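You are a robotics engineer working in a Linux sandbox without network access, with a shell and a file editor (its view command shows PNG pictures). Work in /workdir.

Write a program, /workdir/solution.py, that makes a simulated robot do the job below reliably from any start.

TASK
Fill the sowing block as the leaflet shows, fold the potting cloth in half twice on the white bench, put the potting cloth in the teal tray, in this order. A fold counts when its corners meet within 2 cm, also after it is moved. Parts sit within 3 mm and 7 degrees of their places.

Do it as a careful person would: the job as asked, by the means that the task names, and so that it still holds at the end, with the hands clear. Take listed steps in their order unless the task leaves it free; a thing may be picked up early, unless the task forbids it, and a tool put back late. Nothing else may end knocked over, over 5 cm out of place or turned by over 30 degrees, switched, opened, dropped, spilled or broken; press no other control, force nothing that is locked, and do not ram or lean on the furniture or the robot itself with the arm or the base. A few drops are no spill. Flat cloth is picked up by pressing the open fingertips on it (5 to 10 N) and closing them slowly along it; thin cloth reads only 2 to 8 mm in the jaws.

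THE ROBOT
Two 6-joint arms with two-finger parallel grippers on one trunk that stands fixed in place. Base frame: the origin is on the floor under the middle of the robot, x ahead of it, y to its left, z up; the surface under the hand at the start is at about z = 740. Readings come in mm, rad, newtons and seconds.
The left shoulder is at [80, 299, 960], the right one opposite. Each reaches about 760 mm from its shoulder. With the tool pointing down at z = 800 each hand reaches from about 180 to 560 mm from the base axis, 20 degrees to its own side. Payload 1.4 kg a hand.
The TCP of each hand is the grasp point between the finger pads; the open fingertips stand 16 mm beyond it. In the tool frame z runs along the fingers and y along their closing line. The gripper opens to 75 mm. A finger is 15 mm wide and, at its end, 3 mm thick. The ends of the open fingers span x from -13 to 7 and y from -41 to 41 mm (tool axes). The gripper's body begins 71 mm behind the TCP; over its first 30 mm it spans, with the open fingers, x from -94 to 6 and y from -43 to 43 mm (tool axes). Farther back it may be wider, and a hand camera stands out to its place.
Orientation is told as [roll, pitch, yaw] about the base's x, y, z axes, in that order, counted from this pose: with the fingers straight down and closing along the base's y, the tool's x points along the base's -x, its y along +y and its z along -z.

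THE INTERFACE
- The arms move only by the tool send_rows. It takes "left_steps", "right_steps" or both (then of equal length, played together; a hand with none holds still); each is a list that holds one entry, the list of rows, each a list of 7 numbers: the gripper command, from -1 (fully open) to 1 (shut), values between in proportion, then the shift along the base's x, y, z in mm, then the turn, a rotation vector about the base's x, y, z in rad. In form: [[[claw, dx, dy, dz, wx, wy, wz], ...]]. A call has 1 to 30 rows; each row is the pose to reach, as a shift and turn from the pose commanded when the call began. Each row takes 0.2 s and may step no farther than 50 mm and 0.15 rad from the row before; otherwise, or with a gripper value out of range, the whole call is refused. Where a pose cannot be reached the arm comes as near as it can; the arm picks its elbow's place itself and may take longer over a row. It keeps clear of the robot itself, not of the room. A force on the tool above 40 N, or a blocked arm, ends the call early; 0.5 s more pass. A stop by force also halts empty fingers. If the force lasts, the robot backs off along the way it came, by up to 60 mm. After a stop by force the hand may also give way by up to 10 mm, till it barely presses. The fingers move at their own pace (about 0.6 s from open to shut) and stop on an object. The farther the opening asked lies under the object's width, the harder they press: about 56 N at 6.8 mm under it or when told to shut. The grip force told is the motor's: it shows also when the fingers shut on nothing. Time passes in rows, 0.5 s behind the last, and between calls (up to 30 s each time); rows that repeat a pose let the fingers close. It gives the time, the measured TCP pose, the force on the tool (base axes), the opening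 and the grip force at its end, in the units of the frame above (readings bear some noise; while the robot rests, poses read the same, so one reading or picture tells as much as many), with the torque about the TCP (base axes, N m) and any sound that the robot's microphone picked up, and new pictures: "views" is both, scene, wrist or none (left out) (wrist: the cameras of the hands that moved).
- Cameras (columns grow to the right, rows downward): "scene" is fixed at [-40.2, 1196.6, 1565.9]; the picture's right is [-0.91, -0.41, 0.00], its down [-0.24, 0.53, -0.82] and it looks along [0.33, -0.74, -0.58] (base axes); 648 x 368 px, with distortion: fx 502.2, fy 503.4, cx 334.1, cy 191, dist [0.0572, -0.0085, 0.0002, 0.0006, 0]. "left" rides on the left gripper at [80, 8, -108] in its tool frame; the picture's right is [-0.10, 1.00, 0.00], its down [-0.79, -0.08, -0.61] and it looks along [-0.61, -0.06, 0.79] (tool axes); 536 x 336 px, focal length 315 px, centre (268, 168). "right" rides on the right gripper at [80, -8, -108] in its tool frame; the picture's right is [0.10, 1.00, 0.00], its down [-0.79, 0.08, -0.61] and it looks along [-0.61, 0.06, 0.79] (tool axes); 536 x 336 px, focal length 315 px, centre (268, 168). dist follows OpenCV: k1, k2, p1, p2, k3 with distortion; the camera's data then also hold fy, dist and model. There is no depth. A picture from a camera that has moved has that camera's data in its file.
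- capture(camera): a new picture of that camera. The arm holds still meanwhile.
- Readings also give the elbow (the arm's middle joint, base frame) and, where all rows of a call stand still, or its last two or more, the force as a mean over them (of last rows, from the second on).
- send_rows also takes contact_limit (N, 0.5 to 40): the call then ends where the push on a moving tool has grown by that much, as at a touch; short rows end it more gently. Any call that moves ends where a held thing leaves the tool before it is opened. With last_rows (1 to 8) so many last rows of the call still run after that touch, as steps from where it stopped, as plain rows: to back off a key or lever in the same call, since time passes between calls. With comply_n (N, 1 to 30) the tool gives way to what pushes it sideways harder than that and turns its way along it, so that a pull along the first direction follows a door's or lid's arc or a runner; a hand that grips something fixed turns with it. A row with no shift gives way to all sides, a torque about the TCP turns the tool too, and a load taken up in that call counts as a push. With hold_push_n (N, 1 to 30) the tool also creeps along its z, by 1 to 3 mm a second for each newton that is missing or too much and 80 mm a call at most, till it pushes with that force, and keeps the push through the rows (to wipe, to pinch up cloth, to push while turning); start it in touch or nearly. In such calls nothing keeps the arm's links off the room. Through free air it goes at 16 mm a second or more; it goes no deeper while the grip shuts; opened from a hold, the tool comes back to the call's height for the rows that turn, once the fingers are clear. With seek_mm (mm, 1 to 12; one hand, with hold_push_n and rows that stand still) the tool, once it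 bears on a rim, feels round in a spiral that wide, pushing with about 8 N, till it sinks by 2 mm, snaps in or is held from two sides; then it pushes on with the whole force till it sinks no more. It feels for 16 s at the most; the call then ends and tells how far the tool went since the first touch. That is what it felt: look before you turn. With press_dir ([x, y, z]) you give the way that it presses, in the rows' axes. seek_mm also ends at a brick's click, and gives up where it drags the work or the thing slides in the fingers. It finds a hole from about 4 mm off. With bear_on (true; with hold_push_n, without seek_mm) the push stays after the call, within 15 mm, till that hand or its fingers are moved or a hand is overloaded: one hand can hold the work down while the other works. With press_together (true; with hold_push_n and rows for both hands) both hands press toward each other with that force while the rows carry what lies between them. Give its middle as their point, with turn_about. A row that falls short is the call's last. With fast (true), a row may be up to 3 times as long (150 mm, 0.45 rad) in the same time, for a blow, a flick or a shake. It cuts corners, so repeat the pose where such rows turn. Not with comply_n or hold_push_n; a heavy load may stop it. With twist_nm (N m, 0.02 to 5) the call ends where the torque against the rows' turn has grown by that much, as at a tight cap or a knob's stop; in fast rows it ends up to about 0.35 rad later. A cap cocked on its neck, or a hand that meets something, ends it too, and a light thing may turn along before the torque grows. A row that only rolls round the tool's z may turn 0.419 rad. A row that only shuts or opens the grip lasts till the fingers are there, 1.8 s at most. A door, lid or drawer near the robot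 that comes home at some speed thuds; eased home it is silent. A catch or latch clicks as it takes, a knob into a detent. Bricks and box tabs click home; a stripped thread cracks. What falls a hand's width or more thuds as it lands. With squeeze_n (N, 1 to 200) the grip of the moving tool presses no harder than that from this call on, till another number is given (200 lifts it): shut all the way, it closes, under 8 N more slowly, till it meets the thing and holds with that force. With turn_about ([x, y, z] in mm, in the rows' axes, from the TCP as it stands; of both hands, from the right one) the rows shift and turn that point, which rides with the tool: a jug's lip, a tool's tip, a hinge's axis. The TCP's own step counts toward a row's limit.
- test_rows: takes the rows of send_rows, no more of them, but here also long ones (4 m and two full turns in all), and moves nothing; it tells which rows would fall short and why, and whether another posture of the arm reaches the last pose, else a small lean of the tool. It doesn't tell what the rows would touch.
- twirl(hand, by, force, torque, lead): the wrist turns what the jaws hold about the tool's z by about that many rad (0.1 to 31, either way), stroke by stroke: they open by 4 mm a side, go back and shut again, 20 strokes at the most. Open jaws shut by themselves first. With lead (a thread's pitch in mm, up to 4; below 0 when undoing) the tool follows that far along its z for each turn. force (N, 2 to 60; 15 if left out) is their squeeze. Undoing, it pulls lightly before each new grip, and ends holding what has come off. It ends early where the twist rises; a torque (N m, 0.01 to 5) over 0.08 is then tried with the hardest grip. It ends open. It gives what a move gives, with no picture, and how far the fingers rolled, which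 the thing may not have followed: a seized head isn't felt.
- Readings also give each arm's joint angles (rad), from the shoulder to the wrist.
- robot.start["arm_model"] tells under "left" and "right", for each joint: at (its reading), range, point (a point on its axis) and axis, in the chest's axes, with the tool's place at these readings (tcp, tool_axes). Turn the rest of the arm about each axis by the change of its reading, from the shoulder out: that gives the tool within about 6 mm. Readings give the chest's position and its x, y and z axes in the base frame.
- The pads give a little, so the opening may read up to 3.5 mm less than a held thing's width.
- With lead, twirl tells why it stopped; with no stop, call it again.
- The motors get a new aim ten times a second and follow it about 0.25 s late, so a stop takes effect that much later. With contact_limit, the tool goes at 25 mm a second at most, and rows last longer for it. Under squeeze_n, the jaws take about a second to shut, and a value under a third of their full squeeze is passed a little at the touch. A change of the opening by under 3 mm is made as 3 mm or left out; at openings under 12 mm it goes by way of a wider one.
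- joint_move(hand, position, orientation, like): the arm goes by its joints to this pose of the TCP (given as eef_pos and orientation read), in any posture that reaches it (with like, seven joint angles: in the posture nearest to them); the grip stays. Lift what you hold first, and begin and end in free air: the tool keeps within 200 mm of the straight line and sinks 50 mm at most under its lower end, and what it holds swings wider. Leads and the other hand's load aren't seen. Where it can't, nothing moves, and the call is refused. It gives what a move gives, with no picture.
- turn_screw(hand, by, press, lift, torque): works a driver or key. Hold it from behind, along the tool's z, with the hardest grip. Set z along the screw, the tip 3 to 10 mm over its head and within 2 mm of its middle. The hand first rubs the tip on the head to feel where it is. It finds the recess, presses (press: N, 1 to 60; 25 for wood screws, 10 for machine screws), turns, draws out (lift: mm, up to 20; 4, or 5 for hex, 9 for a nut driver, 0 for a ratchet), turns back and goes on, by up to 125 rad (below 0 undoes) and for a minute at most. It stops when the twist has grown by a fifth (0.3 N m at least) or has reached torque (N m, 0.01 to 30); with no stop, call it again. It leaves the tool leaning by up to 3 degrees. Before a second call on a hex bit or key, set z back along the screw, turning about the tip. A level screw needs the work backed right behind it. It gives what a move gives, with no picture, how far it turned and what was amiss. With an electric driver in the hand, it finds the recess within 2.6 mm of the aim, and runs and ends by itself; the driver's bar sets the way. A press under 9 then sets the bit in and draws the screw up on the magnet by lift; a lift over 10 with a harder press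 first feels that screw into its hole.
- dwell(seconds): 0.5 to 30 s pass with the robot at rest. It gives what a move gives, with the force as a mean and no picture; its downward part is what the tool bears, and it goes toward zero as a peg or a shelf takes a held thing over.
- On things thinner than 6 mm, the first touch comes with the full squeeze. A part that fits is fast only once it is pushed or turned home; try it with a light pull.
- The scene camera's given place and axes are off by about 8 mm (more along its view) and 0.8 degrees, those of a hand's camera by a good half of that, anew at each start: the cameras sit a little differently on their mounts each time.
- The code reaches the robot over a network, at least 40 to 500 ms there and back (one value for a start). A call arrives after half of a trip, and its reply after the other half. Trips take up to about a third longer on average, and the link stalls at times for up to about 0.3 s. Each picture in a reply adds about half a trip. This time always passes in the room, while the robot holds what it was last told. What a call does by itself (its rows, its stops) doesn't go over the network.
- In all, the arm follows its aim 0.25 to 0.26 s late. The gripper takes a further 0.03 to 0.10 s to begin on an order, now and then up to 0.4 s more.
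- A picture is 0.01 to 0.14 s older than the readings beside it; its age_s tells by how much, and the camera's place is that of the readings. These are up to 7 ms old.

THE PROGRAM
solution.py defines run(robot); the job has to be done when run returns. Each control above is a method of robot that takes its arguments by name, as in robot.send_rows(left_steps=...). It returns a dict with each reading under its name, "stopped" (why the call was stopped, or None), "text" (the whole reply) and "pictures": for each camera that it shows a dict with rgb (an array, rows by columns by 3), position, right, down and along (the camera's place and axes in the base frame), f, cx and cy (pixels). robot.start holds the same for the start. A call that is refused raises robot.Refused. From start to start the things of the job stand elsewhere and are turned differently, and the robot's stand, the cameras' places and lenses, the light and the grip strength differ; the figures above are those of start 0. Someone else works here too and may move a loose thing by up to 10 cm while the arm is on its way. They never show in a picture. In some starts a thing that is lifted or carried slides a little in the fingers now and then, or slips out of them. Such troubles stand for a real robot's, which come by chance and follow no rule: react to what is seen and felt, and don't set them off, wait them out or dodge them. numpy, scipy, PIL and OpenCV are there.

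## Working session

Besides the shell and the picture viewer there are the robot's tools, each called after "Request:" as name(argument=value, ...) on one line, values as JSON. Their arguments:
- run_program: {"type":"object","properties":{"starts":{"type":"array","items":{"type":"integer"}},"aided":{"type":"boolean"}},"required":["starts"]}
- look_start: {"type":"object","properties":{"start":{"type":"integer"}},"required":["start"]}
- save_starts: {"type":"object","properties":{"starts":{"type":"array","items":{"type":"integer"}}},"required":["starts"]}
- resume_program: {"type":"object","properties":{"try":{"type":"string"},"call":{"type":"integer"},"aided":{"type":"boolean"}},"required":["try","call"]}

Start 0 reads:
time_s: 0.0
left_eef_pos: [265.7, 290.7, 1024.1]
left_orientation: [-0.005, 0.004, 0.002]
left_contact_force: [0.2, 0.3, 0.3]
left_moment: [0.02, 0.01, -0.03]
left_finger_gap: 75.0
left_gripper_force: 0.0
left_joint angles: [0.031, -0.07, 0.0, 1.717, 1.497, 1.566, 0.033]
left_elbow: [62.0, 300.0, 1223.0]
right_eef_pos: [272.5, 23.7, 965.0]
right_orientation: [0.0, -0.004, 0.002]
right_contact_force: [0.5, -0.4, 0.8]
right_moment: [-0.01, 0.0, -0.01]
right_finger_gap: 75.0
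right_gripper_force: 0.0
right_joint angles: [0.902, 0.564, 0.0, 1.159, 1.417, 1.574, 0.901]
right_elbow: [160.1, -173.9, 1183.3]
chest position: [0.1, -0.0, 959.9]
chest axes: [[1.0, -0.0004, 0.0], [0.0004, 1.0, 0.0], [0.0, 0.0, 1.0]]
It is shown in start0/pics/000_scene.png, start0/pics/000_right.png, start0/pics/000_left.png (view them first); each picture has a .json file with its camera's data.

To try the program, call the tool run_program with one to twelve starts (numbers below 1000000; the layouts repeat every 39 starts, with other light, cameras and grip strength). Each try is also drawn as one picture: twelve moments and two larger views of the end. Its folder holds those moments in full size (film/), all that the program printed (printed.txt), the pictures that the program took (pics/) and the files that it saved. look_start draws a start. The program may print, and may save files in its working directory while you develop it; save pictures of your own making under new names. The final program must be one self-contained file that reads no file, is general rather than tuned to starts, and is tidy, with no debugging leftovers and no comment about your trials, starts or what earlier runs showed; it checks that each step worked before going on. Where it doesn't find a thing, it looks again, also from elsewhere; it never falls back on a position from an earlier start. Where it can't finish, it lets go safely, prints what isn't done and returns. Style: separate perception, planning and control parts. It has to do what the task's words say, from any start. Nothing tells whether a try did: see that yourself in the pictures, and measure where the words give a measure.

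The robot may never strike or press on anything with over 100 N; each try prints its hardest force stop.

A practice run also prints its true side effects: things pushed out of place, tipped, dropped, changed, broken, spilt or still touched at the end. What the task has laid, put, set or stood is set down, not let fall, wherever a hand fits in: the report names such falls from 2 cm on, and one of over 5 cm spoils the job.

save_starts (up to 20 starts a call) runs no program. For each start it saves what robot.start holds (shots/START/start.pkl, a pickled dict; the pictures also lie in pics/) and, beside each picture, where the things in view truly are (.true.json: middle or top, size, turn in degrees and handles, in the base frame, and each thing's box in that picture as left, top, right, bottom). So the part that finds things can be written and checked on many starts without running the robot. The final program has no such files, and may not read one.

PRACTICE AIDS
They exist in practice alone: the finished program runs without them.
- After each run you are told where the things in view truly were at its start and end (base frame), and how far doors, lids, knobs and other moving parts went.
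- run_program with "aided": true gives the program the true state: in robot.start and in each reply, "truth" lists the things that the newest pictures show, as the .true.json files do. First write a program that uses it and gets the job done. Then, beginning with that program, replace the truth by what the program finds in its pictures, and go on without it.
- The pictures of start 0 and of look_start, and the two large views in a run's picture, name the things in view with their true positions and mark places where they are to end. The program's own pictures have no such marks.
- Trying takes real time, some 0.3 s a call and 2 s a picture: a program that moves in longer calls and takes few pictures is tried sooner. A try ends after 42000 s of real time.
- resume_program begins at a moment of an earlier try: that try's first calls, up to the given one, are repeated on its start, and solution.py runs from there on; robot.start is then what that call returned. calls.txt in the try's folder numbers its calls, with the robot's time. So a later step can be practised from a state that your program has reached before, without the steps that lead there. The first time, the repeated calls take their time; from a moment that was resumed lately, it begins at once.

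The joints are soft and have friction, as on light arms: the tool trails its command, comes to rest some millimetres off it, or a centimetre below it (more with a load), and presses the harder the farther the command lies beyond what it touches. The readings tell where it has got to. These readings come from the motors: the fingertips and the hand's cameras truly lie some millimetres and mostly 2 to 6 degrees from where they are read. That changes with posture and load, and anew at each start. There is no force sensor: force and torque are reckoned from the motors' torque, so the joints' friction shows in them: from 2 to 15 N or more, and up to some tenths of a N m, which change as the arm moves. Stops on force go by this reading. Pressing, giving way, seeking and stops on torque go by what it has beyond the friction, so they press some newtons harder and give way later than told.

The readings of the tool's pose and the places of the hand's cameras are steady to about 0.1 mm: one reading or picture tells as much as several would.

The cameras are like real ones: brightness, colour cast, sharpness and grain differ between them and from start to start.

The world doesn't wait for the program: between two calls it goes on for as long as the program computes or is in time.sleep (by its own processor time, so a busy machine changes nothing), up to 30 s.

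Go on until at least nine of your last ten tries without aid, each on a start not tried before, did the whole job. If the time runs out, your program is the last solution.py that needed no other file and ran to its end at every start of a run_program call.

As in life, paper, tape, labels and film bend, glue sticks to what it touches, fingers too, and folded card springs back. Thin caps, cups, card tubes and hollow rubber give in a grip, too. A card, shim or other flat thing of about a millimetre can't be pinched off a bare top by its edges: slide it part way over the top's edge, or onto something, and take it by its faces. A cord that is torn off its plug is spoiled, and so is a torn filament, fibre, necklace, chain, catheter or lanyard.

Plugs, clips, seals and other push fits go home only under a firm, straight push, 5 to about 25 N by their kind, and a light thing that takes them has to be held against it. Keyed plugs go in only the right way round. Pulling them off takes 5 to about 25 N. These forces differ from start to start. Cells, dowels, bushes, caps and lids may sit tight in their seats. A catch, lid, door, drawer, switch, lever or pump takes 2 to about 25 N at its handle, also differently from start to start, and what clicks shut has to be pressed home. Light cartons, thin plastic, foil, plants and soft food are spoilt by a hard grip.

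```bash
cd /workdir; ls -laR . | head -50; cat start0/pics/*.json; nproc; free -g; python3 -c "import cv2, scipy, numpy; print(cv2.__version__, scipy.__version__, numpy.__version__)"
```

```text
.:
total 16
drwxr-xr-x  4 agent agent 4096 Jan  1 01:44 .
drwxr-xr-x 22 root  root  4096 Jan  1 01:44 ..
drwxr-xr-x  2 agent agent 4096 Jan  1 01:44 pics
drwxr-xr-x  3 agent agent 4096 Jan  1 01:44 start0

./pics:
total 8
drwxr-xr-x 2 agent agent 4096 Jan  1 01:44 .
drwxr-xr-x 4 agent agent 4096 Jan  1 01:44 ..

./start0:
total 12
drwxr-xr-x 3 agent agent 4096 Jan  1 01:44 .
drwxr-xr-x 4 agent agent 4096 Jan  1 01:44 ..
drwxr-xr-x 2 agent agent 4096 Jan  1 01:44 pics

./start0/pics:
total 888
drwxr-xr-x 2 agent agent   4096 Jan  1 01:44 .
drwxr-xr-x 3 agent agent   4096 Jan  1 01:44 ..
-rw-r--r-- 1 agent agent    196 Jan  1  1970 000_left.json
-rw-r--r-- 1 agent agent 274866 Jan  1  1970 000_left.png
-rw-r--r-- 1 agent agent    194 Jan  1  1970 000_right.json
-rw-r--r-- 1 agent agent 291922 Jan  1  1970 000_right.png
-rw-r--r-- 1 agent agent    275 Jan  1  1970 000_scene.json
-rw-r--r-- 1 agent agent 312335 Jan  1  1970 000_scene.png
{"position": [185.5, 299.0, 1132.7], "right": [0.0971, 0.9952, -0.0064], "down": [0.7893, -0.073, 0.6097], "along": [0.6063, -0.0643, -0.7926], "f": 315.3, "cx": 268.0, "cy": 168.0, "age_s": 0.04}{"position": [192.5, 15.2, 1072.0], "right": [-0.0992, 0.995, -0.001], "down": [0.7844, 0.0788, 0.6153], "along": [0.6123, 0.0603, -0.7883], "f": 315.3, "cx": 268.0, "cy": 168.0, "age_s": 0.039}{"position": [-40.2, 1196.6, 1565.9], "right": [-0.912, -0.4101, 0.0], "down": [-0.2372, 0.5274, -0.8158], "along": [0.3346, -0.7441, -0.5783], "f": 502.2, "cx": 334.1, "cy": 191.0, "fy": 503.4, "dist": [0.0572, -0.0085, 0.0002, 0.0006, 0], "model": "radial", "age_s":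 0.075}2
               total        used        free      shared  buff/cache   available
Mem:               3           0           3           0           0           3
Swap:              0           0           0
4.12.0 1.16.1 2.3.5
```

View /workdir/start0/pics/000_scene.png

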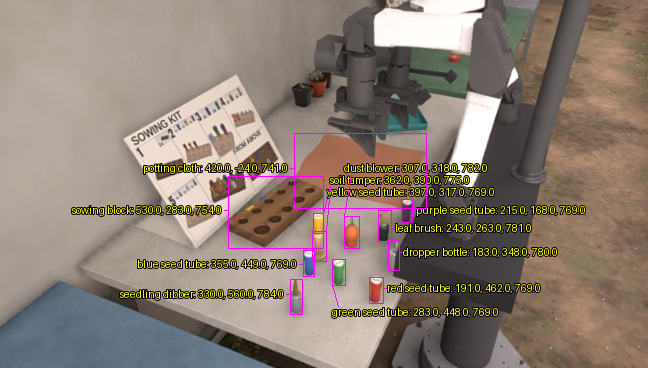

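View /workdir/start0/pics/000_right.png

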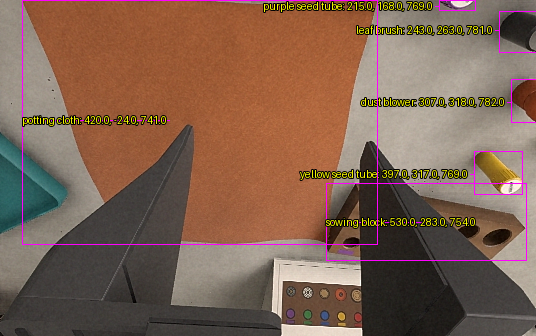

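View /workdir/start0/pics/000_left.png

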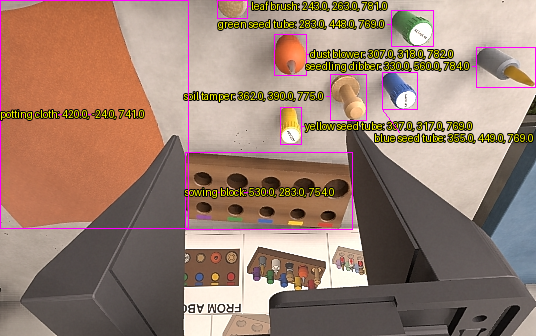

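Request:
save_starts(starts=[0,1,2,3,4,5,6,7,8,9,10,11,12,13,14,15,16,17,18,19])

```text
shots/0: start.pkl, pics/000_scene.true.json, pics/000_right.true.json, pics/000_left.true.json
shots/1: start.pkl, pics/000_scene.true.json, pics/000_right.true.json, pics/000_left.true.json
shots/2: start.pkl, pics/000_scene.true.json, pics/000_right.true.json, pics/000_left.true.json
shots/3: start.pkl, pics/000_scene.true.json, pics/000_right.true.json, pics/000_left.true.json
shots/4: start.pkl, pics/000_scene.true.json, pics/000_right.true.json, pics/000_left.true.json
shots/5: start.pkl, pics/000_scene.true.json, pics/000_right.true.json, pics/000_left.true.json
shots/6: start.pkl, pics/000_scene.true.json, pics/000_right.true.json, pics/000_left.true.json
shots/7: start.pkl, pics/000_scene.true.json, pics/000_right.true.json, pics/000_left.true.json
shots/8: start.pkl, pics/000_scene.true.json, pics/000_right.true.json, pics/000_left.true.json
shots/9: start.pkl, pics/000_scene.true.json, pics/000_right.true.json, pics/000_left.true.json
shots/10: start.pkl, pics/000_scene.true.json, pics/000_right.true.json, pics/000_left.true.json
shots/11: start.pkl, pics/000_scene.true.json, pics/000_right.true.json, pics/000_left.true.json
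shots/12: start.pkl, pics/000_scene.true.json, pics/000_right.true.json, pics/000_left.true.json
shots/13: start.pkl, pics/000_scene.true.json, pics/000_right.true.json, pics/000_left.true.json
shots/14: start.pkl, pics/000_scene.true.json, pics/000_right.true.json, pics/000_left.true.json
shots/15: start.pkl, pics/000_scene.true.json, pics/000_right.true.json, pics/000_left.true.json
shots/16: start.pkl, pics/000_scene.true.json, pics/000_right.true.json, pics/000_left.true.json
shots/17: start.pkl, pics/000_scene.true.json, pics/000_right.true.json, pics/000_left.true.json
shots/18: start.pkl, pics/000_scene.true.json, pics/000_right.true.json, pics/000_left.true.json
shots/19: start.pkl, pics/000_scene.true.json, pics/000_right.true.json, pics/000_left.true.json
```

```bash
cd /workdir; ls shots/0 shots/0/pics; for c in scene left right; do python3 -m json.tool --compact shots/0/pics/000_$c.true.json; done; python3 -c "
import pickle
d=pickle.load(open('shots/0/start.pkl','rb'))
for k,v in d.items():
    if k=='pictures':
        for c,p in v.items(): print(c,{a:(b if a!='rgb' else b.shape) for a,b in p.items()})
    else: print(k,v)
"
```

```text
shots/0:
pics
start.pkl

shots/0/pics:
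000_left.json
000_left.png
000_left.true.json
000_right.json
000_right.png
000_right.true.json
000_scene.json
000_scene.png
000_scene.true.json
{"time_s":0.0,"things":[{"name":"sowing block","centre":[530.0,283.0,754.0],"size":[256.0,116.0,28.0],"yaw":-99.0,"tilt":0,"foot_top_z":[740.0,768.0],"box":[228,176,323,248]},{"name":"red seed tube","centre":[191.0,462.0,769.0],"size":[24.0,24.0,58.0],"yaw":-167.0,"tilt":0,"foot_top_z":[740.0,798.0],"box":[369,277,383,303]},{"name":"yellow seed tube","centre":[397.0,317.0,769.0],"size":[24.0,24.0,58.0],"yaw":-154.0,"tilt":0,"foot_top_z":[740.0,798.0],"box":[313,213,323,233]},{"name":"blue seed tube","centre":[355.0,449.0,769.0],"size":[24.0,24.0,58.0],"yaw":-170.0,"tilt":0,"foot_top_z":[740.0,798.0],"box":[303,250,314,276]},{"name":"green seed tube","centre":[283.0,448.0,769.0],"size":[24.0,24.0,58.0],"yaw":57.0,"tilt":0,"foot_top_z":[740.0,798.0],"box":[332,259,345,285]},{"name":"purple seed tube","centre":[215.0,168.0,769.0],"size":[24.0,24.0,58.0],"yaw":-139.0,"tilt":0,"foot_top_z":[740.0,798.0],"box":[401,199,412,222]},{"name":"soil tamper","centre":[362.0,390.0,775.0],"size":[36.0,36.0,71.0],"yaw":-76.0,"tilt":0,"foot_top_z":[740.0,811.0],"box":[312,231,326,261]},{"name":"dust blower","centre":[307.0,318.0,782.0],"size":[36.0,34.0,85.0],"yaw":-17.0,"tilt":0,"foot_top_z":[740.0,825.0],"box":[344,216,359,248]},{"name":"leaf brush","centre":[243.0,263.0,781.0],"size":[28.0,28.0,83.0],"yaw":118.0,"tilt":0,"foot_top_z":[740.0,823.0],"box":[378,210,391,241]},{"name":"dropper bottle","centre":[183.0,348.0,780.0],"size":[29.0,29.0,80.0],"yaw":-24.0,"tilt":0,"foot_top_z":[740.0,820.0],"box":[388,240,399,270]},{"name":"seedling dibber","centre":[330.0,560.0,784.0],"size":[24.0,24.0,88.0],"yaw":-169.0,"tilt":0,"foot_top_z":[740.0,828.0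],"box":[290,279,302,314]},{"name":"potting cloth","centre":[420.0,-24.0,741.0],"corners":[[262.0,-198.0,741.0],[603.0,-166.0,741.0],[563.0,148.0,756.0],[226.0,123.0,742.0]],"top_z":756.0,"own_corners":[[226.0,123.0,742.0],[262.0,-198.0,741.0],[603.0,-166.0,741.0],[563.0,148.0,756.0]],"lies_open":1.0,"box":[294,133,426,208]},{"name":"white bench","top":[498.0,0.0,740.0],"size":[1290.0,690.0],"yaw":-90.0}]}
{"time_s":0.0,"things":[{"name":"sowing block","centre":[530.0,283.0,754.0],"size":[256.0,116.0,28.0],"yaw":-99.0,"tilt":0,"foot_top_z":[740.0,768.0],"box":[185,152,352,229]},{"name":"red seed tube","centre":[191.0,462.0,769.0],"size":[24.0,24.0,58.0],"yaw":-167.0,"tilt":0,"foot_top_z":[740.0,798.0]},{"name":"yellow seed tube","centre":[397.0,317.0,769.0],"size":[24.0,24.0,58.0],"yaw":-154.0,"tilt":0,"foot_top_z":[740.0,798.0],"box":[280,107,301,144]},{"name":"blue seed tube","centre":[355.0,449.0,769.0],"size":[24.0,24.0,58.0],"yaw":-170.0,"tilt":0,"foot_top_z":[740.0,798.0],"box":[382,72,417,109]},{"name":"green seed tube","centre":[283.0,448.0,769.0],"size":[24.0,24.0,58.0],"yaw":57.0,"tilt":0,"foot_top_z":[740.0,798.0],"box":[391,10,433,46]},{"name":"purple seed tube","centre":[215.0,168.0,769.0],"size":[24.0,24.0,58.0],"yaw":-139.0,"tilt":0,"foot_top_z":[740.0,798.0]},{"name":"soil tamper","centre":[362.0,390.0,775.0],"size":[36.0,36.0,71.0],"yaw":-76.0,"tilt":0,"foot_top_z":[740.0,811.0],"box":[330,74,366,120]},{"name":"dust blower","centre":[307.0,318.0,782.0],"size":[36.0,34.0,85.0],"yaw":-17.0,"tilt":0,"foot_top_z":[740.0,825.0],"box":[274,34,306,75]},{"name":"leaf brush","centre":[243.0,263.0,781.0],"size":[28.0,28.0,83.0],"yaw":118.0,"tilt":0,"foot_top_z":[740.0,823.0],"box":[217,0,247,18]},{"name":"dropper bottle","centre":[183.0,348.0,780.0],"size":[29.0,29.0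,80.0],"yaw":-24.0,"tilt":0,"foot_top_z":[740.0,820.0]},{"name":"seedling dibber","centre":[330.0,560.0,784.0],"size":[24.0,24.0,88.0],"yaw":-169.0,"tilt":0,"foot_top_z":[740.0,828.0],"box":[476,47,535,87]},{"name":"potting cloth","centre":[420.0,-24.0,741.0],"corners":[[262.0,-198.0,741.0],[603.0,-166.0,741.0],[563.0,148.0,756.0],[226.0,123.0,742.0]],"top_z":756.0,"own_corners":[[226.0,123.0,742.0],[262.0,-198.0,741.0],[603.0,-166.0,741.0],[563.0,148.0,756.0]],"lies_open":1.0,"box":[0,0,188,228]},{"name":"white bench","top":[498.0,0.0,740.0],"size":[1290.0,690.0],"yaw":-90.0}]}
{"time_s":0.0,"things":[{"name":"sowing block","centre":[530.0,283.0,754.0],"size":[256.0,116.0,28.0],"yaw":-99.0,"tilt":0,"foot_top_z":[740.0,768.0],"box":[326,183,526,260]},{"name":"red seed tube","centre":[191.0,462.0,769.0],"size":[24.0,24.0,58.0],"yaw":-167.0,"tilt":0,"foot_top_z":[740.0,798.0]},{"name":"yellow seed tube","centre":[397.0,317.0,769.0],"size":[24.0,24.0,58.0],"yaw":-154.0,"tilt":0,"foot_top_z":[740.0,798.0],"box":[474,151,522,194]},{"name":"blue seed tube","centre":[355.0,449.0,769.0],"size":[24.0,24.0,58.0],"yaw":-170.0,"tilt":0,"foot_top_z":[740.0,798.0]},{"name":"green seed tube","centre":[283.0,448.0,769.0],"size":[24.0,24.0,58.0],"yaw":57.0,"tilt":0,"foot_top_z":[740.0,798.0]},{"name":"purple seed tube","centre":[215.0,168.0,769.0],"size":[24.0,24.0,58.0],"yaw":-139.0,"tilt":0,"foot_top_z":[740.0,798.0],"box":[439,0,475,10]},{"name":"soil tamper","centre":[362.0,390.0,775.0],"size":[36.0,36.0,71.0],"yaw":-76.0,"tilt":0,"foot_top_z":[740.0,811.0]},{"name":"dust blower","centre":[307.0,318.0,782.0],"size":[36.0,34.0,85.0],"yaw":-17.0,"tilt":0,"foot_top_z":[740.0,825.0],"box":[511,79,536,122]},{"name":"leaf brush","centre":[243.0,263.0,781.0],"size":[28.0,28.0,83.0],"yaw":118.0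,"tilt":0,"foot_top_z":[740.0,823.0],"box":[499,11,536,52]},{"name":"dropper bottle","centre":[183.0,348.0,780.0],"size":[29.0,29.0,80.0],"yaw":-24.0,"tilt":0,"foot_top_z":[740.0,820.0]},{"name":"seedling dibber","centre":[330.0,560.0,784.0],"size":[24.0,24.0,88.0],"yaw":-169.0,"tilt":0,"foot_top_z":[740.0,828.0]},{"name":"potting cloth","centre":[420.0,-24.0,741.0],"corners":[[262.0,-198.0,741.0],[603.0,-166.0,741.0],[563.0,148.0,756.0],[226.0,123.0,742.0]],"top_z":756.0,"own_corners":[[226.0,123.0,742.0],[262.0,-198.0,741.0],[603.0,-166.0,741.0],[563.0,148.0,756.0]],"lies_open":1.0,"box":[22,0,377,244]},{"name":"white bench","top":[498.0,0.0,740.0],"size":[1290.0,690.0],"yaw":-90.0}]}
stopped None
text time_s: 0.0
left_eef_pos: [265.7, 290.7, 1024.1]
left_orientation: [-0.005, 0.004, 0.002]
left_contact_force: [0.2, 0.3, 0.3]
left_moment: [0.02, 0.01, -0.03]
left_finger_gap: 75.0
left_gripper_force: 0.0
left_joint angles: [0.031, -0.07, 0.0, 1.717, 1.497, 1.566, 0.033]
left_elbow: [62.0, 300.0, 1223.0]
right_eef_pos: [272.5, 23.7, 965.0]
right_orientation: [0.0, -0.004, 0.002]
right_contact_force: [0.5, -0.4, 0.8]
right_moment: [-0.01, 0.0, -0.01]
right_finger_gap: 75.0
right_gripper_force: 0.0
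right_joint angles: [0.902, 0.564, 0.0, 1.159, 1.417, 1.574, 0.901]
right_elbow: [160.1, -173.9, 1183.3]
chest position: [0.1, -0.0, 959.9]
chest axes: [[1.0, -0.0004, 0.0], [0.0004, 1.0, 0.0], [0.0, 0.0, 1.0]]
time_s 0.0
left_eef_pos [265.7, 290.7, 1024.1]
left_orientation [-0.005, 0.004, 0.002]
left_contact_force [0.2, 0.3, 0.3]
left_moment [0.02, 0.01, -0.03]
left_finger_gap 75.0
left_gripper_force 0.0
left_joint angles [0.031, -0.07, 0.0, 1.717, 1.497, 1.566, 0.033]
left_elbow [62.0, 300.0, 1223.0]
right_eef_pos [272.5, 23.7, 965.0]
right_orientation [0.0, -0.004, 0.002]
right_contact_force [0.5, -0.4, 0.8]
right_moment [-0.01, 0.0, -0.01]
right_finger_gap 75.0
right_gripper_force 0.0
right_joint angles [0.902, 0.564, 0.0, 1.159, 1.417, 1.574, 0.901]
right_elbow [160.1, -173.9, 1183.3]
chest position [0.1, -0.0, 959.9]
chest axes [[1.0, -0.0004, 0.0], [0.0004, 1.0, 0.0], [0.0, 0.0, 1.0]]
scene {'position': array([ -40.2, 1196.6, 1565.9]), 'right': array([-0.912 , -0.4101,  0.    ]), 'down': array([-0.2372,  0.5274, -0.8158]), 'along': array([ 0.3346, -0.7441, -0.5783]), 'f': 502.2, 'cx': 334.1, 'cy': 191.0, 'fy': 503.4, 'dist': array([ 0.0572, -0.0085,  0.0002,  0.0006,  0.    ]), 'model': 'radial', 'age_s': 0.075, 'rgb': (368, 648, 3)}
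right {'position': array([ 192.5,   15.2, 1072. ]), 'right': array([-0.0992,  0.995 , -0.001 ]), 'down': array([0.7844, 0.0788, 0.6153]), 'along': array([ 0.6123,  0.0603, -0.7883]), 'f': 315.3, 'cx': 268.0, 'cy': 168.0, 'age_s': 0.039, 'rgb': (336, 536, 3)}
left {'position': array([ 185.5,  299. , 1132.7]), 'right': array([ 0.0971,  0.9952, -0.0064]), 'down': array([ 0.7893, -0.073 ,  0.6097]), 'along': array([ 0.6063, -0.0643, -0.7926]), 'f': 315.3, 'cx': 268.0, 'cy': 168.0, 'age_s': 0.04, 'rgb': (336, 536, 3)}
arm_model {'left': {'at': [0.03211, -0.06999, 0.0, 1.71758, 1.49697, 1.56486, 0.03351], 'range': [[-2.58309, 3.01942], [-1.53589, 2.05949], [0.0, 0.0], [0.03491, 3.05433], [-1.53589, 1.53589], [0.03491, 3.10669], [-2.05949, 2.05949]], 'point': [[60.0, 300.0, -40.9], [80.0, 299.3, 0.0], [80.0, 299.3, 0.0], [61.5, 299.9, 263.4], [310.3, 291.9, 304.4], [349.6, 290.7, 230.2], [310.0, 291.7, 195.1]], 'axis': [[0.0, 0.0, -1.0], [0.0322, 0.9995, 0.0], [0.0, 0.0, 0.0], [0.0322, 0.9995, 0.0], [0.0322, 0.9995, 0.0], [0.9995, -0.0322, -0.0031], [0.0032, 0.0059, 1.0]], 'slides': [False, False, False, False, False, False, False], 'tcp': [265.5, 290.9, 64.2], 'tool_axes': [[-1.0, -0.0014, 0.0033], [-0.0014, 1.0, -0.0059], [-0.0032, -0.0059, -1.0]]}, 'right': {'at': [0.90234, 0.56374, 0.0, 1.15855, 1.41686, 1.57446, 0.90007], 'range': [[-2.58309, 3.01942], [-1.53589, 2.05949], [0.0, 0.0], [0.03491, 3.05433], [-1.53589, 1.53589], [0.03491, 3.10669], [-2.05949, 2.05949]], 'point': [[60.0, -300.0, -40.9], [72.4, -284.3, 0.0], [72.4, -284.3, 0.0], [159.8, -173.6, 223.1], [315.5, 23.6, 245.5], [340.1, 54.7, 171.6], [315.8, 23.7, 136.2]], 'axis': [[0.0, 0.0, 1.0], [-0.7848, 0.6197, 0.0], [0.0, 0.0, 0.0], [-0.7848, 0.6197, 0.0], [-0.7848, 0.6197, 0.0], [-0.6197, -0.7848, -0.0025], [0.0043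, -0.0003, -1.0]], 'slides': [False, False, False, False, False, False, False], 'tcp': [272.4, 23.6, 5.0], 'tool_axes': [[-1.0, -0.0024, -0.0043], [-0.0024, 1.0, -0.0003], [0.0043, -0.0003, -1.0]]}}
```

Request:
save_starts(starts=[20,21,22,23,24,25,26,27,28,29,30,31,32,33,34,35,36,37,38])

```text
shots/20: start.pkl, pics/000_scene.true.json, pics/000_right.true.json, pics/000_left.true.json
shots/21: start.pkl, pics/000_scene.true.json, pics/000_right.true.json, pics/000_left.true.json
shots/22: start.pkl, pics/000_scene.true.json, pics/000_right.true.json, pics/000_left.true.json
shots/23: start.pkl, pics/000_scene.true.json, pics/000_right.true.json, pics/000_left.true.json
shots/24: start.pkl, pics/000_scene.true.json, pics/000_right.true.json, pics/000_left.true.json
shots/25: start.pkl, pics/000_scene.true.json, pics/000_right.true.json, pics/000_left.true.json
shots/26: start.pkl, pics/000_scene.true.json, pics/000_right.true.json, pics/000_left.true.json
shots/27: start.pkl, pics/000_scene.true.json, pics/000_right.true.json, pics/000_left.true.json
shots/28: start.pkl, pics/000_scene.true.json, pics/000_right.true.json, pics/000_left.true.json
shots/29: start.pkl, pics/000_scene.true.json, pics/000_right.true.json, pics/000_left.true.json
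shots/30: start.pkl, pics/000_scene.true.json, pics/000_right.true.json, pics/000_left.true.json
shots/31: start.pkl, pics/000_scene.true.json, pics/000_right.true.json, pics/000_left.true.json
shots/32: start.pkl, pics/000_scene.true.json, pics/000_right.true.json, pics/000_left.true.json
shots/33: start.pkl, pics/000_scene.true.json, pics/000_right.true.json, pics/000_left.true.json
shots/34: start.pkl, pics/000_scene.true.json, pics/000_right.true.json, pics/000_left.true.json
shots/35: start.pkl, pics/000_scene.true.json, pics/000_right.true.json, pics/000_left.true.json
shots/36: start.pkl, pics/000_scene.true.json, pics/000_right.true.json, pics/000_left.true.json
shots/37: start.pkl, pics/000_scene.true.json, pics/000_right.true.json, pics/000_left.true.json
shots/38: start.pkl, pics/000_scene.true.json, pics/000_right.true.json, pics/000_left.true.json
```

```bash
cd /workdir; mkdir -p dev view; cat > dev/common.py <<'EOF'
import pickle, json, numpy as np, cv2
def load(s):
    return pickle.load(open(f'/workdir/shots/{s}/start.pkl','rb'))
def truth(s):
    T={}
    for c in ('scene','left','right'):
        for t in json.load(open(f'/workdir/shots/{s}/pics/000_{c}.true.json'))['things']:
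            T.setdefault(t['name'],t)
    return T
def save(name,rgb):
    cv2.imwrite('/workdir/view/'+name, cv2.cvtColor(np.ascontiguousarray(rgb),cv2.COLOR_RGB2BGR))
def grid(ims,n):
    h=max(i.shape[0] for i in ims); w=max(i.shape[1] for i in ims)
    out=np.zeros((h*((len(ims)+n-1)//n),w*n,3),np.uint8)
    for k,i in enumerate(ims):
        out[(k//n)*h:(k//n)*h+i.shape[0],(k%n)*w:(k%n)*w+i.shape[1]]=i
    return out
def label(im,t):
    im=np.ascontiguousarray(im).copy()
    cv2.putText(im,str(t),(4,16),cv2.FONT_HERSHEY_SIMPLEX,0.55,(255,255,0),2)
    return im
EOF
cd dev; python3 -c "
from common import *
for g in range(0,39,12):
    save(f'scenes{g}.png',grid([label(load(s)['scene']['rgb'],s) for s in range(g,min(39,g+12))],3))
for s in range(39):
    T=truth(s); d=load(s)
    b=T['sowing block']; c=T.get('potting cloth')
    print(s,'blk',b['centre'],b['size'],b['yaw'],'bench',T['white bench'], 'L',d['left_eef_pos'],'R',d['right_eef_pos'])
    print('    cloth',c and c['corners'], [k for k in T if k not in truth(0)], len(T))
"
```

```text
Traceback (most recent call last):
  File "<string>", line 4, in <module>
    save(f'scenes{g}.png',grid([label(load(s)['scene']['rgb'],s) for s in range(g,min(39,g+12))],3))
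                                      ~~~~~~~^^^^^^^^^
KeyError: 'scene'
```

View /workdir/view/scenes0.png

```text
The path /workdir/view/scenes0.png does not exist. Please provide a valid path.
```

```bash
cd /workdir/dev; python3 -c "
from common import *
print(load(0).keys())
for g in range(0,39,12):
    save(f'scenes{g}.png',grid([label(load(s)['pictures']['scene']['rgb'],s) for s in range(g,min(39,g+12))],3))
for s in range(39):
    T=truth(s); d=load(s)
    b=T['sowing block']; c=T.get('potting cloth')
    print(s,'blk',b['centre'],b['size'],b['yaw'],'bench',T['white bench']['top'],T['white bench']['size'],T['white bench']['yaw'], 'L',d['left_eef_pos'],'R',d['right_eef_pos'])
    print('    cloth',c and c['corners'], [(k,T[k]) for k in T if k not in truth(0)], len(T))
"
```

```text
dict_keys(['stopped', 'text', 'time_s', 'left_eef_pos', 'left_orientation', 'left_contact_force', 'left_moment', 'left_finger_gap', 'left_gripper_force', 'left_joint angles', 'left_elbow', 'right_eef_pos', 'right_orientation', 'right_contact_force', 'right_moment', 'right_finger_gap', 'right_gripper_force', 'right_joint angles', 'right_elbow', 'chest position', 'chest axes', 'pictures', 'arm_model'])
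0 blk [530.0, 283.0, 754.0] [256.0, 116.0, 28.0] -99.0 bench [498.0, 0.0, 740.0] [1290.0, 690.0] -90.0 L [265.7, 290.7, 1024.1] R [272.5, 23.7, 965.0]
    cloth [[262.0, -198.0, 741.0], [603.0, -166.0, 741.0], [563.0, 148.0, 756.0], [226.0, 123.0, 742.0]] [] 13
1 blk [525.0, 223.0, 754.0] [256.0, 116.0, 28.0] -90.0 bench [548.0, -50.0, 740.0] [1290.0, 690.0] -90.0 L [276.7, 282.3, 1009.7] R [270.4, -14.8, 962.3]
    cloth [[556.0, -257.0, 741.0], [582.0, 65.0, 741.0], [241.0, 99.0, 742.0], [214.0, -223.0, 741.0]] [('teal tray', {'name': 'teal tray', 'top': [492.0, -460.0, 744.0], 'size': [214.0, 234.0], 'yaw': -71.0})] 14
2 blk [602.0, 335.0, 754.0] [256.0, 116.0, 28.0] -88.0 bench [648.0, 50.0, 740.0] [1290.0, 690.0] -90.0 L [189.5, 528.1, 1012.3] R [270.7, -22.7, 962.9]
    cloth [[369.0, -144.0, 741.0], [712.0, -135.0, 741.0], [698.0, 189.0, 741.0], [355.0, 180.0, 742.0]] [('teal tray', {'name': 'teal tray', 'top': [562.0, -343.0, 744.0], 'size': [214.0, 234.0], 'yaw': -69.0})] 14
3 blk [620.0, 237.0, 754.0] [256.0, 116.0, 28.0] -78.0 bench [598.0, -100.0, 740.0] [1290.0, 690.0] -90.0 L [363.2, 241.3, 961.9] R [268.5, -43.9, 963.0]
    cloth [[357.0, -297.0, 741.0], [699.0, -281.0, 741.0], [679.0, 42.0, 741.0], [336.0, 26.0, 742.0]] [('teal tray', {'name': 'teal tray', 'top': [581.0, -505.0, 744.0], 'size': [214.0, 234.0], 'yaw': -109.0})] 14
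4 blk [640.0, 317.0, 754.0] [256.0, 116.0, 28.0] 103.0 bench [648.0, 0.0, 740.0] [1290.0, 690.0] -90.0 L [202.2, 519.7, 964.1] R [272.0, -22.0, 963.2]
    cloth [[396.0, -212.0, 741.0], [737.0, -177.0, 741.0], [699.0, 144.0, 741.0], [358.0, 109.0, 742.0]] [('teal tray', {'name': 'teal tray', 'top': [618.0, -393.0, 744.0], 'size': [214.0, 234.0], 'yaw': -75.0})] 14
5 blk [552.0, 247.0, 754.0] [256.0, 116.0, 28.0] -92.0 bench [598.0, -50.0, 740.0] [1290.0, 690.0] -90.0 L [221.4, 500.4, 986.8] R [271.7, -29.5, 962.6]
    cloth [[362.0, -252.0, 741.0], [705.0, -248.0, 741.0], [695.0, 75.0, 741.0], [353.0, 71.0, 742.0]] [('teal tray', {'name': 'teal tray', 'top': [561.0, -403.0, 744.0], 'size': [214.0, 234.0], 'yaw': -100.0})] 14
6 blk [507.0, 291.0, 754.0] [256.0, 116.0, 28.0] 82.0 bench [498.0, 0.0, 740.0] [1290.0, 690.0] -90.0 L [259.7, 297.6, 1029.5] R [273.0, 6.3, 963.1]
    cloth [[193.0, -200.0, 741.0], [536.0, -204.0, 741.0], [534.0, 119.0, 741.0], [191.0, 123.0, 742.0]] [('teal tray', {'name': 'teal tray', 'top': [467.0, -382.0, 744.0], 'size': [214.0, 234.0], 'yaw': -116.0})] 14
7 blk [617.0, 266.0, 754.0] [256.0, 116.0, 28.0] -76.0 bench [598.0, -100.0, 740.0] [1290.0, 690.0] -90.0 L [237.9, 493.4, 1000.2] R [322.4, -85.7, 963.9]
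    cloth [[695.0, -278.0, 741.0], [701.0, 45.0, 741.0], [361.0, 59.0, 742.0], [352.0, -264.0, 741.0]] [('black point tile', {'name': 'black point tile', 'centre': [301.0, 806.0, 766.0], 'size': [30.0, 15.0, 52.0], 'yaw': -90.0, 'tilt': 0, 'foot_top_z': [740.0, 792.0]})] 14
8 blk [572.0, 481.0, 754.0] [256.0, 116.0, 28.0] 84.0 bench [598.0, 50.0, 740.0] [1290.0, 690.0] -90.0 L [259.5, 351.9, 1006.4] R [270.4, 27.4, 963.1]
    cloth [[323.0, -159.0, 741.0], [666.0, -164.0, 741.0], [665.0, 160.0, 741.0], [322.0, 165.0, 742.0]] [] 13
9 blk [547.0, 344.0, 754.0] [256.0, 116.0, 28.0] -95.0 bench [498.0, 50.0, 740.0] [1290.0, 690.0] -90.0 L [262.7, 359.5, 1033.2] R [273.0, 15.6, 963.2]
    cloth [[241.0, -141.0, 741.0], [584.0, -144.0, 741.0], [581.0, 180.0, 741.0], [238.0, 183.0, 742.0]] [('teal tray', {'name': 'teal tray', 'top': [490.0, -358.0, 744.0], 'size': [214.0, 234.0], 'yaw': -101.0})] 14
10 blk [654.0, 307.0, 754.0] [256.0, 116.0, 28.0] -89.0 bench [648.0, -50.0, 740.0] [1290.0, 690.0] -90.0 L [224.0, 503.9, 1001.1] R [268.8, -42.4, 964.4]
    cloth [[417.0, -254.0, 741.0], [760.0, -241.0, 741.0], [740.0, 78.0, 752.0], [400.0, 69.0, 742.0]] [('teal tray', {'name': 'teal tray', 'top': [594.0, -419.0, 744.0], 'size': [214.0, 234.0], 'yaw': -84.0}), ('black point tile', {'name': 'black point tile', 'centre': [351.0, 856.0, 766.0], 'size': [30.0, 15.0, 52.0], 'yaw': -90.0, 'tilt': 0, 'foot_top_z': [740.0, 792.0]})] 15
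11 blk [598.0, 337.0, 754.0] [256.0, 116.0, 28.0] -72.0 bench [598.0, -50.0, 740.0] [1290.0, 690.0] -90.0 L [296.0, 260.5, 964.0] R [271.6, -29.5, 997.6]
    cloth [[291.0, -261.0, 741.0], [634.0, -247.0, 741.0], [614.0, 76.0, 741.0], [272.0, 62.0, 742.0]] [('teal tray', {'name': 'teal tray', 'top': [582.0, -432.0, 744.0], 'size': [214.0, 234.0], 'yaw': -78.0})] 14
12 blk [676.0, 299.0, 754.0] [256.0, 116.0, 28.0] -73.0 bench [648.0, -50.0, 740.0] [1290.0, 690.0] -90.0 L [324.4, 226.1, 963.9] R [267.8, -51.3, 963.5]
    cloth [[373.0, -275.0, 741.0], [714.0, -247.0, 741.0], [682.0, 75.0, 741.0], [341.0, 47.0, 742.0]] [('teal tray', {'name': 'teal tray', 'top': [624.0, -404.0, 744.0], 'size': [214.0, 234.0], 'yaw': -89.0})] 14
13 blk [623.0, 280.0, 754.0] [256.0, 116.0, 28.0] -88.0 bench [648.0, 0.0, 740.0] [1290.0, 690.0] -90.0 L [212.7, 508.9, 1027.0] R [270.8, -29.2, 962.6]
    cloth [[403.0, -223.0, 741.0], [744.0, -195.0, 741.0], [712.0, 127.0, 741.0], [371.0, 99.0, 742.0]] [('teal tray', {'name': 'teal tray', 'top': [611.0, -352.0, 744.0], 'size': [214.0, 234.0], 'yaw': -95.0})] 14
14 blk [530.0, 311.0, 754.0] [256.0, 116.0, 28.0] 97.0 bench [548.0, 0.0, 740.0] [1290.0, 690.0] -90.0 L [328.5, 335.1, 985.8] R [271.9, 4.9, 986.5]
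    cloth [[243.0, -189.0, 741.0], [586.0, -194.0, 741.0], [585.0, 130.0, 741.0], [242.0, 135.0, 742.0]] [('sowing leaflet', {'name': 'sowing leaflet', 'centre': [745.0, 326.0, 873.0], 'size': [420.0, 193.0, 265.0], 'yaw': -91.0, 'tilt': 0, 'foot_top_z': [740.0, 1005.0], 'box': [49, 67, 272, 284]})] 14
15 blk [513.0, 250.0, 754.0] [256.0, 116.0, 28.0] -90.0 bench [548.0, -50.0, 740.0] [1290.0, 690.0] -90.0 L [303.1, 252.5, 962.9] R [267.1, -54.5, 962.5]
    cloth [[305.0, -227.0, 741.0], [648.0, -230.0, 741.0], [645.0, 94.0, 741.0], [302.0, 97.0, 742.0]] [] 13
16 blk [499.0, 247.0, 754.0] [256.0, 116.0, 28.0] -96.0 bench [498.0, -50.0, 740.0] [1290.0, 690.0] -90.0 L [309.1, 319.4, 998.0] R [272.6, -13.8, 964.1]
    cloth [[221.0, -268.0, 741.0], [562.0, -238.0, 741.0], [528.0, 84.0, 741.0], [187.0, 54.0, 742.0]] [('teal tray', {'name': 'teal tray', 'top': [497.0, -458.0, 744.0], 'size': [214.0, 234.0], 'yaw': -101.0})] 14
17 blk [620.0, 345.0, 754.0] [256.0, 116.0, 28.0] -100.0 bench [598.0, 50.0, 740.0] [1290.0, 690.0] -90.0 L [195.1, 525.7, 990.3] R [272.5, -11.7, 963.5]
    cloth [[670.0, -165.0, 741.0], [684.0, 158.0, 741.0], [342.0, 178.0, 742.0], [328.0, -145.0, 741.0]] [('teal tray', {'name': 'teal tray', 'top': [577.0, -361.0, 744.0], 'size': [214.0, 234.0], 'yaw': -120.0})] 14
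18 blk [513.0, 250.0, 754.0] [256.0, 116.0, 28.0] -90.0 bench [548.0, -50.0, 740.0] [1290.0, 690.0] -90.0 L [326.6, 221.2, 962.9] R [269.9, -36.1, 962.9]
    cloth [[248.0, -253.0, 741.0], [590.0, -248.0, 741.0], [580.0, 76.0, 741.0], [237.0, 71.0, 742.0]] [('sowing leaflet', {'name': 'sowing leaflet', 'centre': [744.0, 192.0, 873.0], 'size': [420.0, 193.0, 265.0], 'yaw': -92.0, 'tilt': 0, 'foot_top_z': [740.0, 1005.0], 'box': [63, 39, 294, 298]})] 14
19 blk [643.0, 310.0, 754.0] [256.0, 116.0, 28.0] -115.0 bench [648.0, 0.0, 740.0] [1290.0, 690.0] -90.0 L [198.8, 520.9, 963.5] R [268.4, -44.1, 963.5]
    cloth [[687.0, -215.0, 741.0], [694.0, 109.0, 741.0], [351.0, 122.0, 742.0], [344.0, -201.0, 741.0]] [('teal tray', {'name': 'teal tray', 'top': [565.0, -404.0, 744.0], 'size': [214.0, 234.0], 'yaw': -120.0})] 14
20 blk [619.0, 312.0, 754.0] [256.0, 116.0, 28.0] -78.0 bench [598.0, 0.0, 740.0] [1290.0, 690.0] -90.0 L [341.7, 308.8, 963.0] R [269.0, -42.2, 1003.9]
    cloth [[331.0, -207.0, 741.0], [673.0, -193.0, 741.0], [654.0, 130.0, 741.0], [312.0, 116.0, 742.0]] [('teal tray', {'name': 'teal tray', 'top': [443.0, -328.0, 744.0], 'size': [214.0, 234.0], 'yaw': -88.0})] 14
21 blk [612.0, 335.0, 754.0] [256.0, 116.0, 28.0] -94.0 bench [598.0, 0.0, 740.0] [1290.0, 690.0] -90.0 L [331.7, 333.3, 993.1] R [272.8, 5.0, 963.8]
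    cloth [[611.0, -213.0, 741.0], [631.0, 110.0, 741.0], [289.0, 137.0, 742.0], [269.0, -186.0, 741.0]] [] 13
22 blk [524.0, 335.0, 754.0] [256.0, 116.0, 28.0] -103.0 bench [498.0, 0.0, 740.0] [1290.0, 690.0] -90.0 L [244.3, 356.6, 963.8] R [269.9, 38.9, 963.4]
    cloth [[238.0, -200.0, 741.0], [581.0, -184.0, 741.0], [561.0, 139.0, 741.0], [218.0, 123.0, 742.0]] [('teal tray', {'name': 'teal tray', 'top': [417.0, -391.0, 744.0], 'size': [214.0, 234.0], 'yaw': -106.0})] 14
23 blk [634.0, 317.0, 754.0] [256.0, 116.0, 28.0] -136.0 bench [648.0, -50.0, 740.0] [1290.0, 690.0] -90.0 L [296.0, 259.5, 1001.7] R [269.9, -40.4, 995.1]
    cloth [[412.0, -269.0, 741.0], [754.0, -246.0, 741.0], [727.0, 76.0, 741.0], [385.0, 53.0, 742.0]] [('teal tray', {'name': 'teal tray', 'top': [640.0, -447.0, 744.0], 'size': [214.0, 234.0], 'yaw': -96.0})] 14
24 blk [531.0, 337.0, 754.0] [256.0, 116.0, 28.0] 89.0 bench [498.0, 0.0, 740.0] [1290.0, 690.0] -90.0 L [328.3, 338.3, 964.2] R [272.4, -2.9, 963.6]
    cloth [[252.0, -200.0, 741.0], [595.0, -201.0, 741.0], [590.0, 123.0, 741.0], [247.0, 124.0, 742.0]] [('sowing leaflet', {'name': 'sowing leaflet', 'centre': [726.0, 252.0, 873.0], 'size': [420.0, 193.0, 265.0], 'yaw': -91.0, 'tilt': 0, 'foot_top_z': [740.0, 1005.0], 'box': [-7, -5, 252, 248]}), ('teal tray', {'name': 'teal tray', 'centre': [399.0, -340.0, 752.0], 'size': [225.0, 245.0, 25.0], 'yaw': -90.0, 'tilt': 0, 'foot_top_z': [740.0, 765.0], 'box': [345, 35, 454, 98]})] 15
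25 blk [549.0, 258.0, 754.0] [256.0, 116.0, 28.0] -95.0 bench [548.0, -50.0, 740.0] [1290.0, 690.0] -90.0 L [315.7, 284.0, 962.9] R [271.5, -22.6, 963.0]
    cloth [[303.0, -255.0, 741.0], [646.0, -260.0, 741.0], [644.0, 64.0, 741.0], [302.0, 69.0, 742.0]] [('teal tray', {'name': 'teal tray', 'top': [503.0, -412.0, 744.0], 'size': [214.0, 234.0], 'yaw': -76.0})] 14
26 blk [670.0, 392.0, 754.0] [256.0, 116.0, 28.0] -77.0 bench [648.0, 50.0, 740.0] [1290.0, 690.0] -90.0 L [183.2, 531.1, 994.0] R [272.7, -3.8, 963.8]
    cloth [[396.0, -158.0, 741.0], [739.0, -139.0, 741.0], [715.0, 184.0, 741.0], [373.0, 165.0, 742.0]] [('teal tray', {'name': 'teal tray', 'top': [475.0, -295.0, 744.0], 'size': [214.0, 234.0], 'yaw': -91.0})] 14
27 blk [557.0, 412.0, 754.0] [256.0, 116.0, 28.0] 93.0 bench [548.0, 50.0, 740.0] [1290.0, 690.0] -90.0 L [167.3, 536.6, 999.1] R [271.6, 27.5, 963.2]
    cloth [[233.0, -128.0, 741.0], [576.0, -120.0, 741.0], [562.0, 203.0, 741.0], [220.0, 195.0, 742.0]] [('teal tray', {'name': 'teal tray', 'top': [436.0, -298.0, 744.0], 'size': [214.0, 234.0], 'yaw': -105.0})] 14
28 blk [558.0, 395.0, 754.0] [256.0, 116.0, 28.0] -99.0 bench [548.0, 50.0, 740.0] [1290.0, 690.0] -90.0 L [160.8, 541.6, 963.0] R [270.7, 35.4, 962.1]
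    cloth [[291.0, -139.0, 741.0], [633.0, -126.0, 741.0], [614.0, 197.0, 741.0], [272.0, 184.0, 742.0]] [] 13
29 blk [637.0, 342.0, 754.0] [256.0, 116.0, 28.0] 97.0 bench [598.0, 0.0, 740.0] [1290.0, 690.0] -90.0 L [199.2, 520.1, 964.9] R [271.3, 7.3, 964.4]
    cloth [[299.0, -195.0, 741.0], [641.0, -171.0, 741.0], [612.0, 151.0, 741.0], [270.0, 127.0, 742.0]] [('teal tray', {'name': 'teal tray', 'top': [571.0, -371.0, 744.0], 'size': [214.0, 234.0], 'yaw': -63.0}), ('black point tile', {'name': 'black point tile', 'centre': [301.0, 906.0, 766.0], 'size': [30.0, 15.0, 52.0], 'yaw': -90.0, 'tilt': 0, 'foot_top_z': [740.0, 792.0], 'box': [154, 351, 172, 373]})] 15
30 blk [552.0, 238.0, 754.0] [256.0, 116.0, 28.0] -86.0 bench [548.0, -50.0, 740.0] [1290.0, 690.0] -90.0 L [280.3, 277.4, 1016.9] R [267.1, -54.8, 963.0]
    cloth [[330.0, -271.0, 741.0], [667.0, -215.0, 741.0], [609.0, 104.0, 741.0], [271.0, 48.0, 742.0]] [('teal tray', {'name': 'teal tray', 'top': [526.0, -365.0, 744.0], 'size': [214.0, 234.0], 'yaw': -91.0})] 14
31 blk [596.0, 343.0, 754.0] [256.0, 116.0, 28.0] 101.0 bench [598.0, 0.0, 740.0] [1290.0, 690.0] -90.0 L [191.9, 524.9, 964.6] R [270.6, -27.5, 963.4]
    cloth [[335.0, -198.0, 741.0], [677.0, -191.0, 741.0], [664.0, 132.0, 741.0], [322.0, 125.0, 742.0]] [('teal tray', {'name': 'teal tray', 'top': [477.0, -388.0, 744.0], 'size': [214.0, 234.0], 'yaw': -67.0})] 14
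32 blk [576.0, 399.0, 754.0] [256.0, 116.0, 28.0] -85.0 bench [598.0, 0.0, 740.0] [1290.0, 690.0] -90.0 L [197.5, 520.9, 964.2] R [272.7, -14.7, 989.7]
    cloth [[341.0, -192.0, 741.0], [684.0, -184.0, 741.0], [670.0, 139.0, 741.0], [328.0, 131.0, 742.0]] [('teal tray', {'name': 'teal tray', 'top': [563.0, -353.0, 744.0], 'size': [214.0, 234.0], 'yaw': -95.0})] 14
33 blk [576.0, 253.0, 754.0] [256.0, 116.0, 28.0] -86.0 bench [548.0, -50.0, 740.0] [1290.0, 690.0] -90.0 L [287.0, 269.3, 1003.1] R [272.9, -15.4, 963.3]
    cloth [[298.0, -258.0, 741.0], [641.0, -253.0, 741.0], [630.0, 71.0, 741.0], [287.0, 65.0, 742.0]] [('teal tray', {'name': 'teal tray', 'top': [389.0, -402.0, 744.0], 'size': [214.0, 234.0], 'yaw': -95.0})] 14
34 blk [552.0, 298.0, 754.0] [256.0, 116.0, 28.0] -108.0 bench [548.0, -50.0, 740.0] [1290.0, 690.0] -90.0 L [341.0, 272.4, 962.8] R [270.0, -34.1, 963.2]
    cloth [[300.0, -257.0, 741.0], [643.0, -250.0, 741.0], [631.0, 73.0, 741.0], [288.0, 67.0, 742.0]] [('sowing leaflet', {'name': 'sowing leaflet', 'centre': [771.0, 245.0, 873.0], 'size': [420.0, 193.0, 265.0], 'yaw': -90.0, 'tilt': 0, 'foot_top_z': [740.0, 1005.0], 'box': [172, 120, 296, 247]})] 14
35 blk [615.0, 282.0, 754.0] [256.0, 116.0, 28.0] -87.0 bench [648.0, -50.0, 740.0] [1290.0, 690.0] -90.0 L [271.5, 577.7, 963.3] R [272.1, -24.9, 962.6]
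    cloth [[338.0, -272.0, 741.0], [680.0, -256.0, 741.0], [659.0, 67.0, 741.0], [317.0, 51.0, 742.0]] [('teal tray', {'name': 'teal tray', 'top': [642.0, -395.0, 744.0], 'size': [214.0, 234.0], 'yaw': -97.0}), ('black point tile', {'name': 'black point tile', 'centre': [351.0, 856.0, 766.0], 'size': [30.0, 15.0, 52.0], 'yaw': -90.0, 'tilt': 0, 'foot_top_z': [740.0, 792.0], 'box': [184, 110, 192, 125]}), ('green pound tile', {'name': 'green pound tile', 'centre': [351.0, 917.0, 766.0], 'size': [30.0, 15.0, 52.0], 'yaw': -96.0, 'tilt': 0, 'foot_top_z': [740.0, 792.0], 'box': [180, 107, 186, 121]})] 16
36 blk [524.0, 271.0, 754.0] [256.0, 116.0, 28.0] -84.0 bench [498.0, -50.0, 740.0] [1290.0, 690.0] -90.0 L [290.7, 267.0, 1020.2] R [270.8, -27.2, 963.8]
    cloth [[209.0, -263.0, 741.0], [551.0, -241.0, 741.0], [524.0, 82.0, 741.0], [182.0, 59.0, 742.0]] [('teal tray', {'name': 'teal tray', 'top': [344.0, -428.0, 744.0], 'size': [214.0, 234.0], 'yaw': -83.0})] 13
37 blk [576.0, 251.0, 754.0] [256.0, 116.0, 28.0] -100.0 bench [548.0, -50.0, 740.0] [1290.0, 690.0] -90.0 L [223.7, 503.0, 963.2] R [266.0, -51.9, 964.1]
    cloth [[282.0, -261.0, 741.0], [625.0, -242.0, 741.0], [601.0, 81.0, 741.0], [258.0, 62.0, 742.0]] [('teal tray', {'name': 'teal tray', 'top': [513.0, -425.0, 744.0], 'size': [214.0, 234.0], 'yaw': -58.0})] 14
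38 blk [637.0, 417.0, 754.0] [256.0, 116.0, 28.0] -99.0 bench [598.0, 0.0, 740.0] [1290.0, 690.0] -90.0 L [215.0, 508.6, 996.0] R [271.7, -16.8, 964.3]
    cloth [[319.0, -194.0, 741.0], [662.0, -185.0, 741.0], [648.0, 139.0, 741.0], [305.0, 130.0, 742.0]] [('teal tray', {'name': 'teal tray', 'top': [565.0, -406.0, 744.0], 'size': [214.0, 234.0], 'yaw': -94.0})] 14
```

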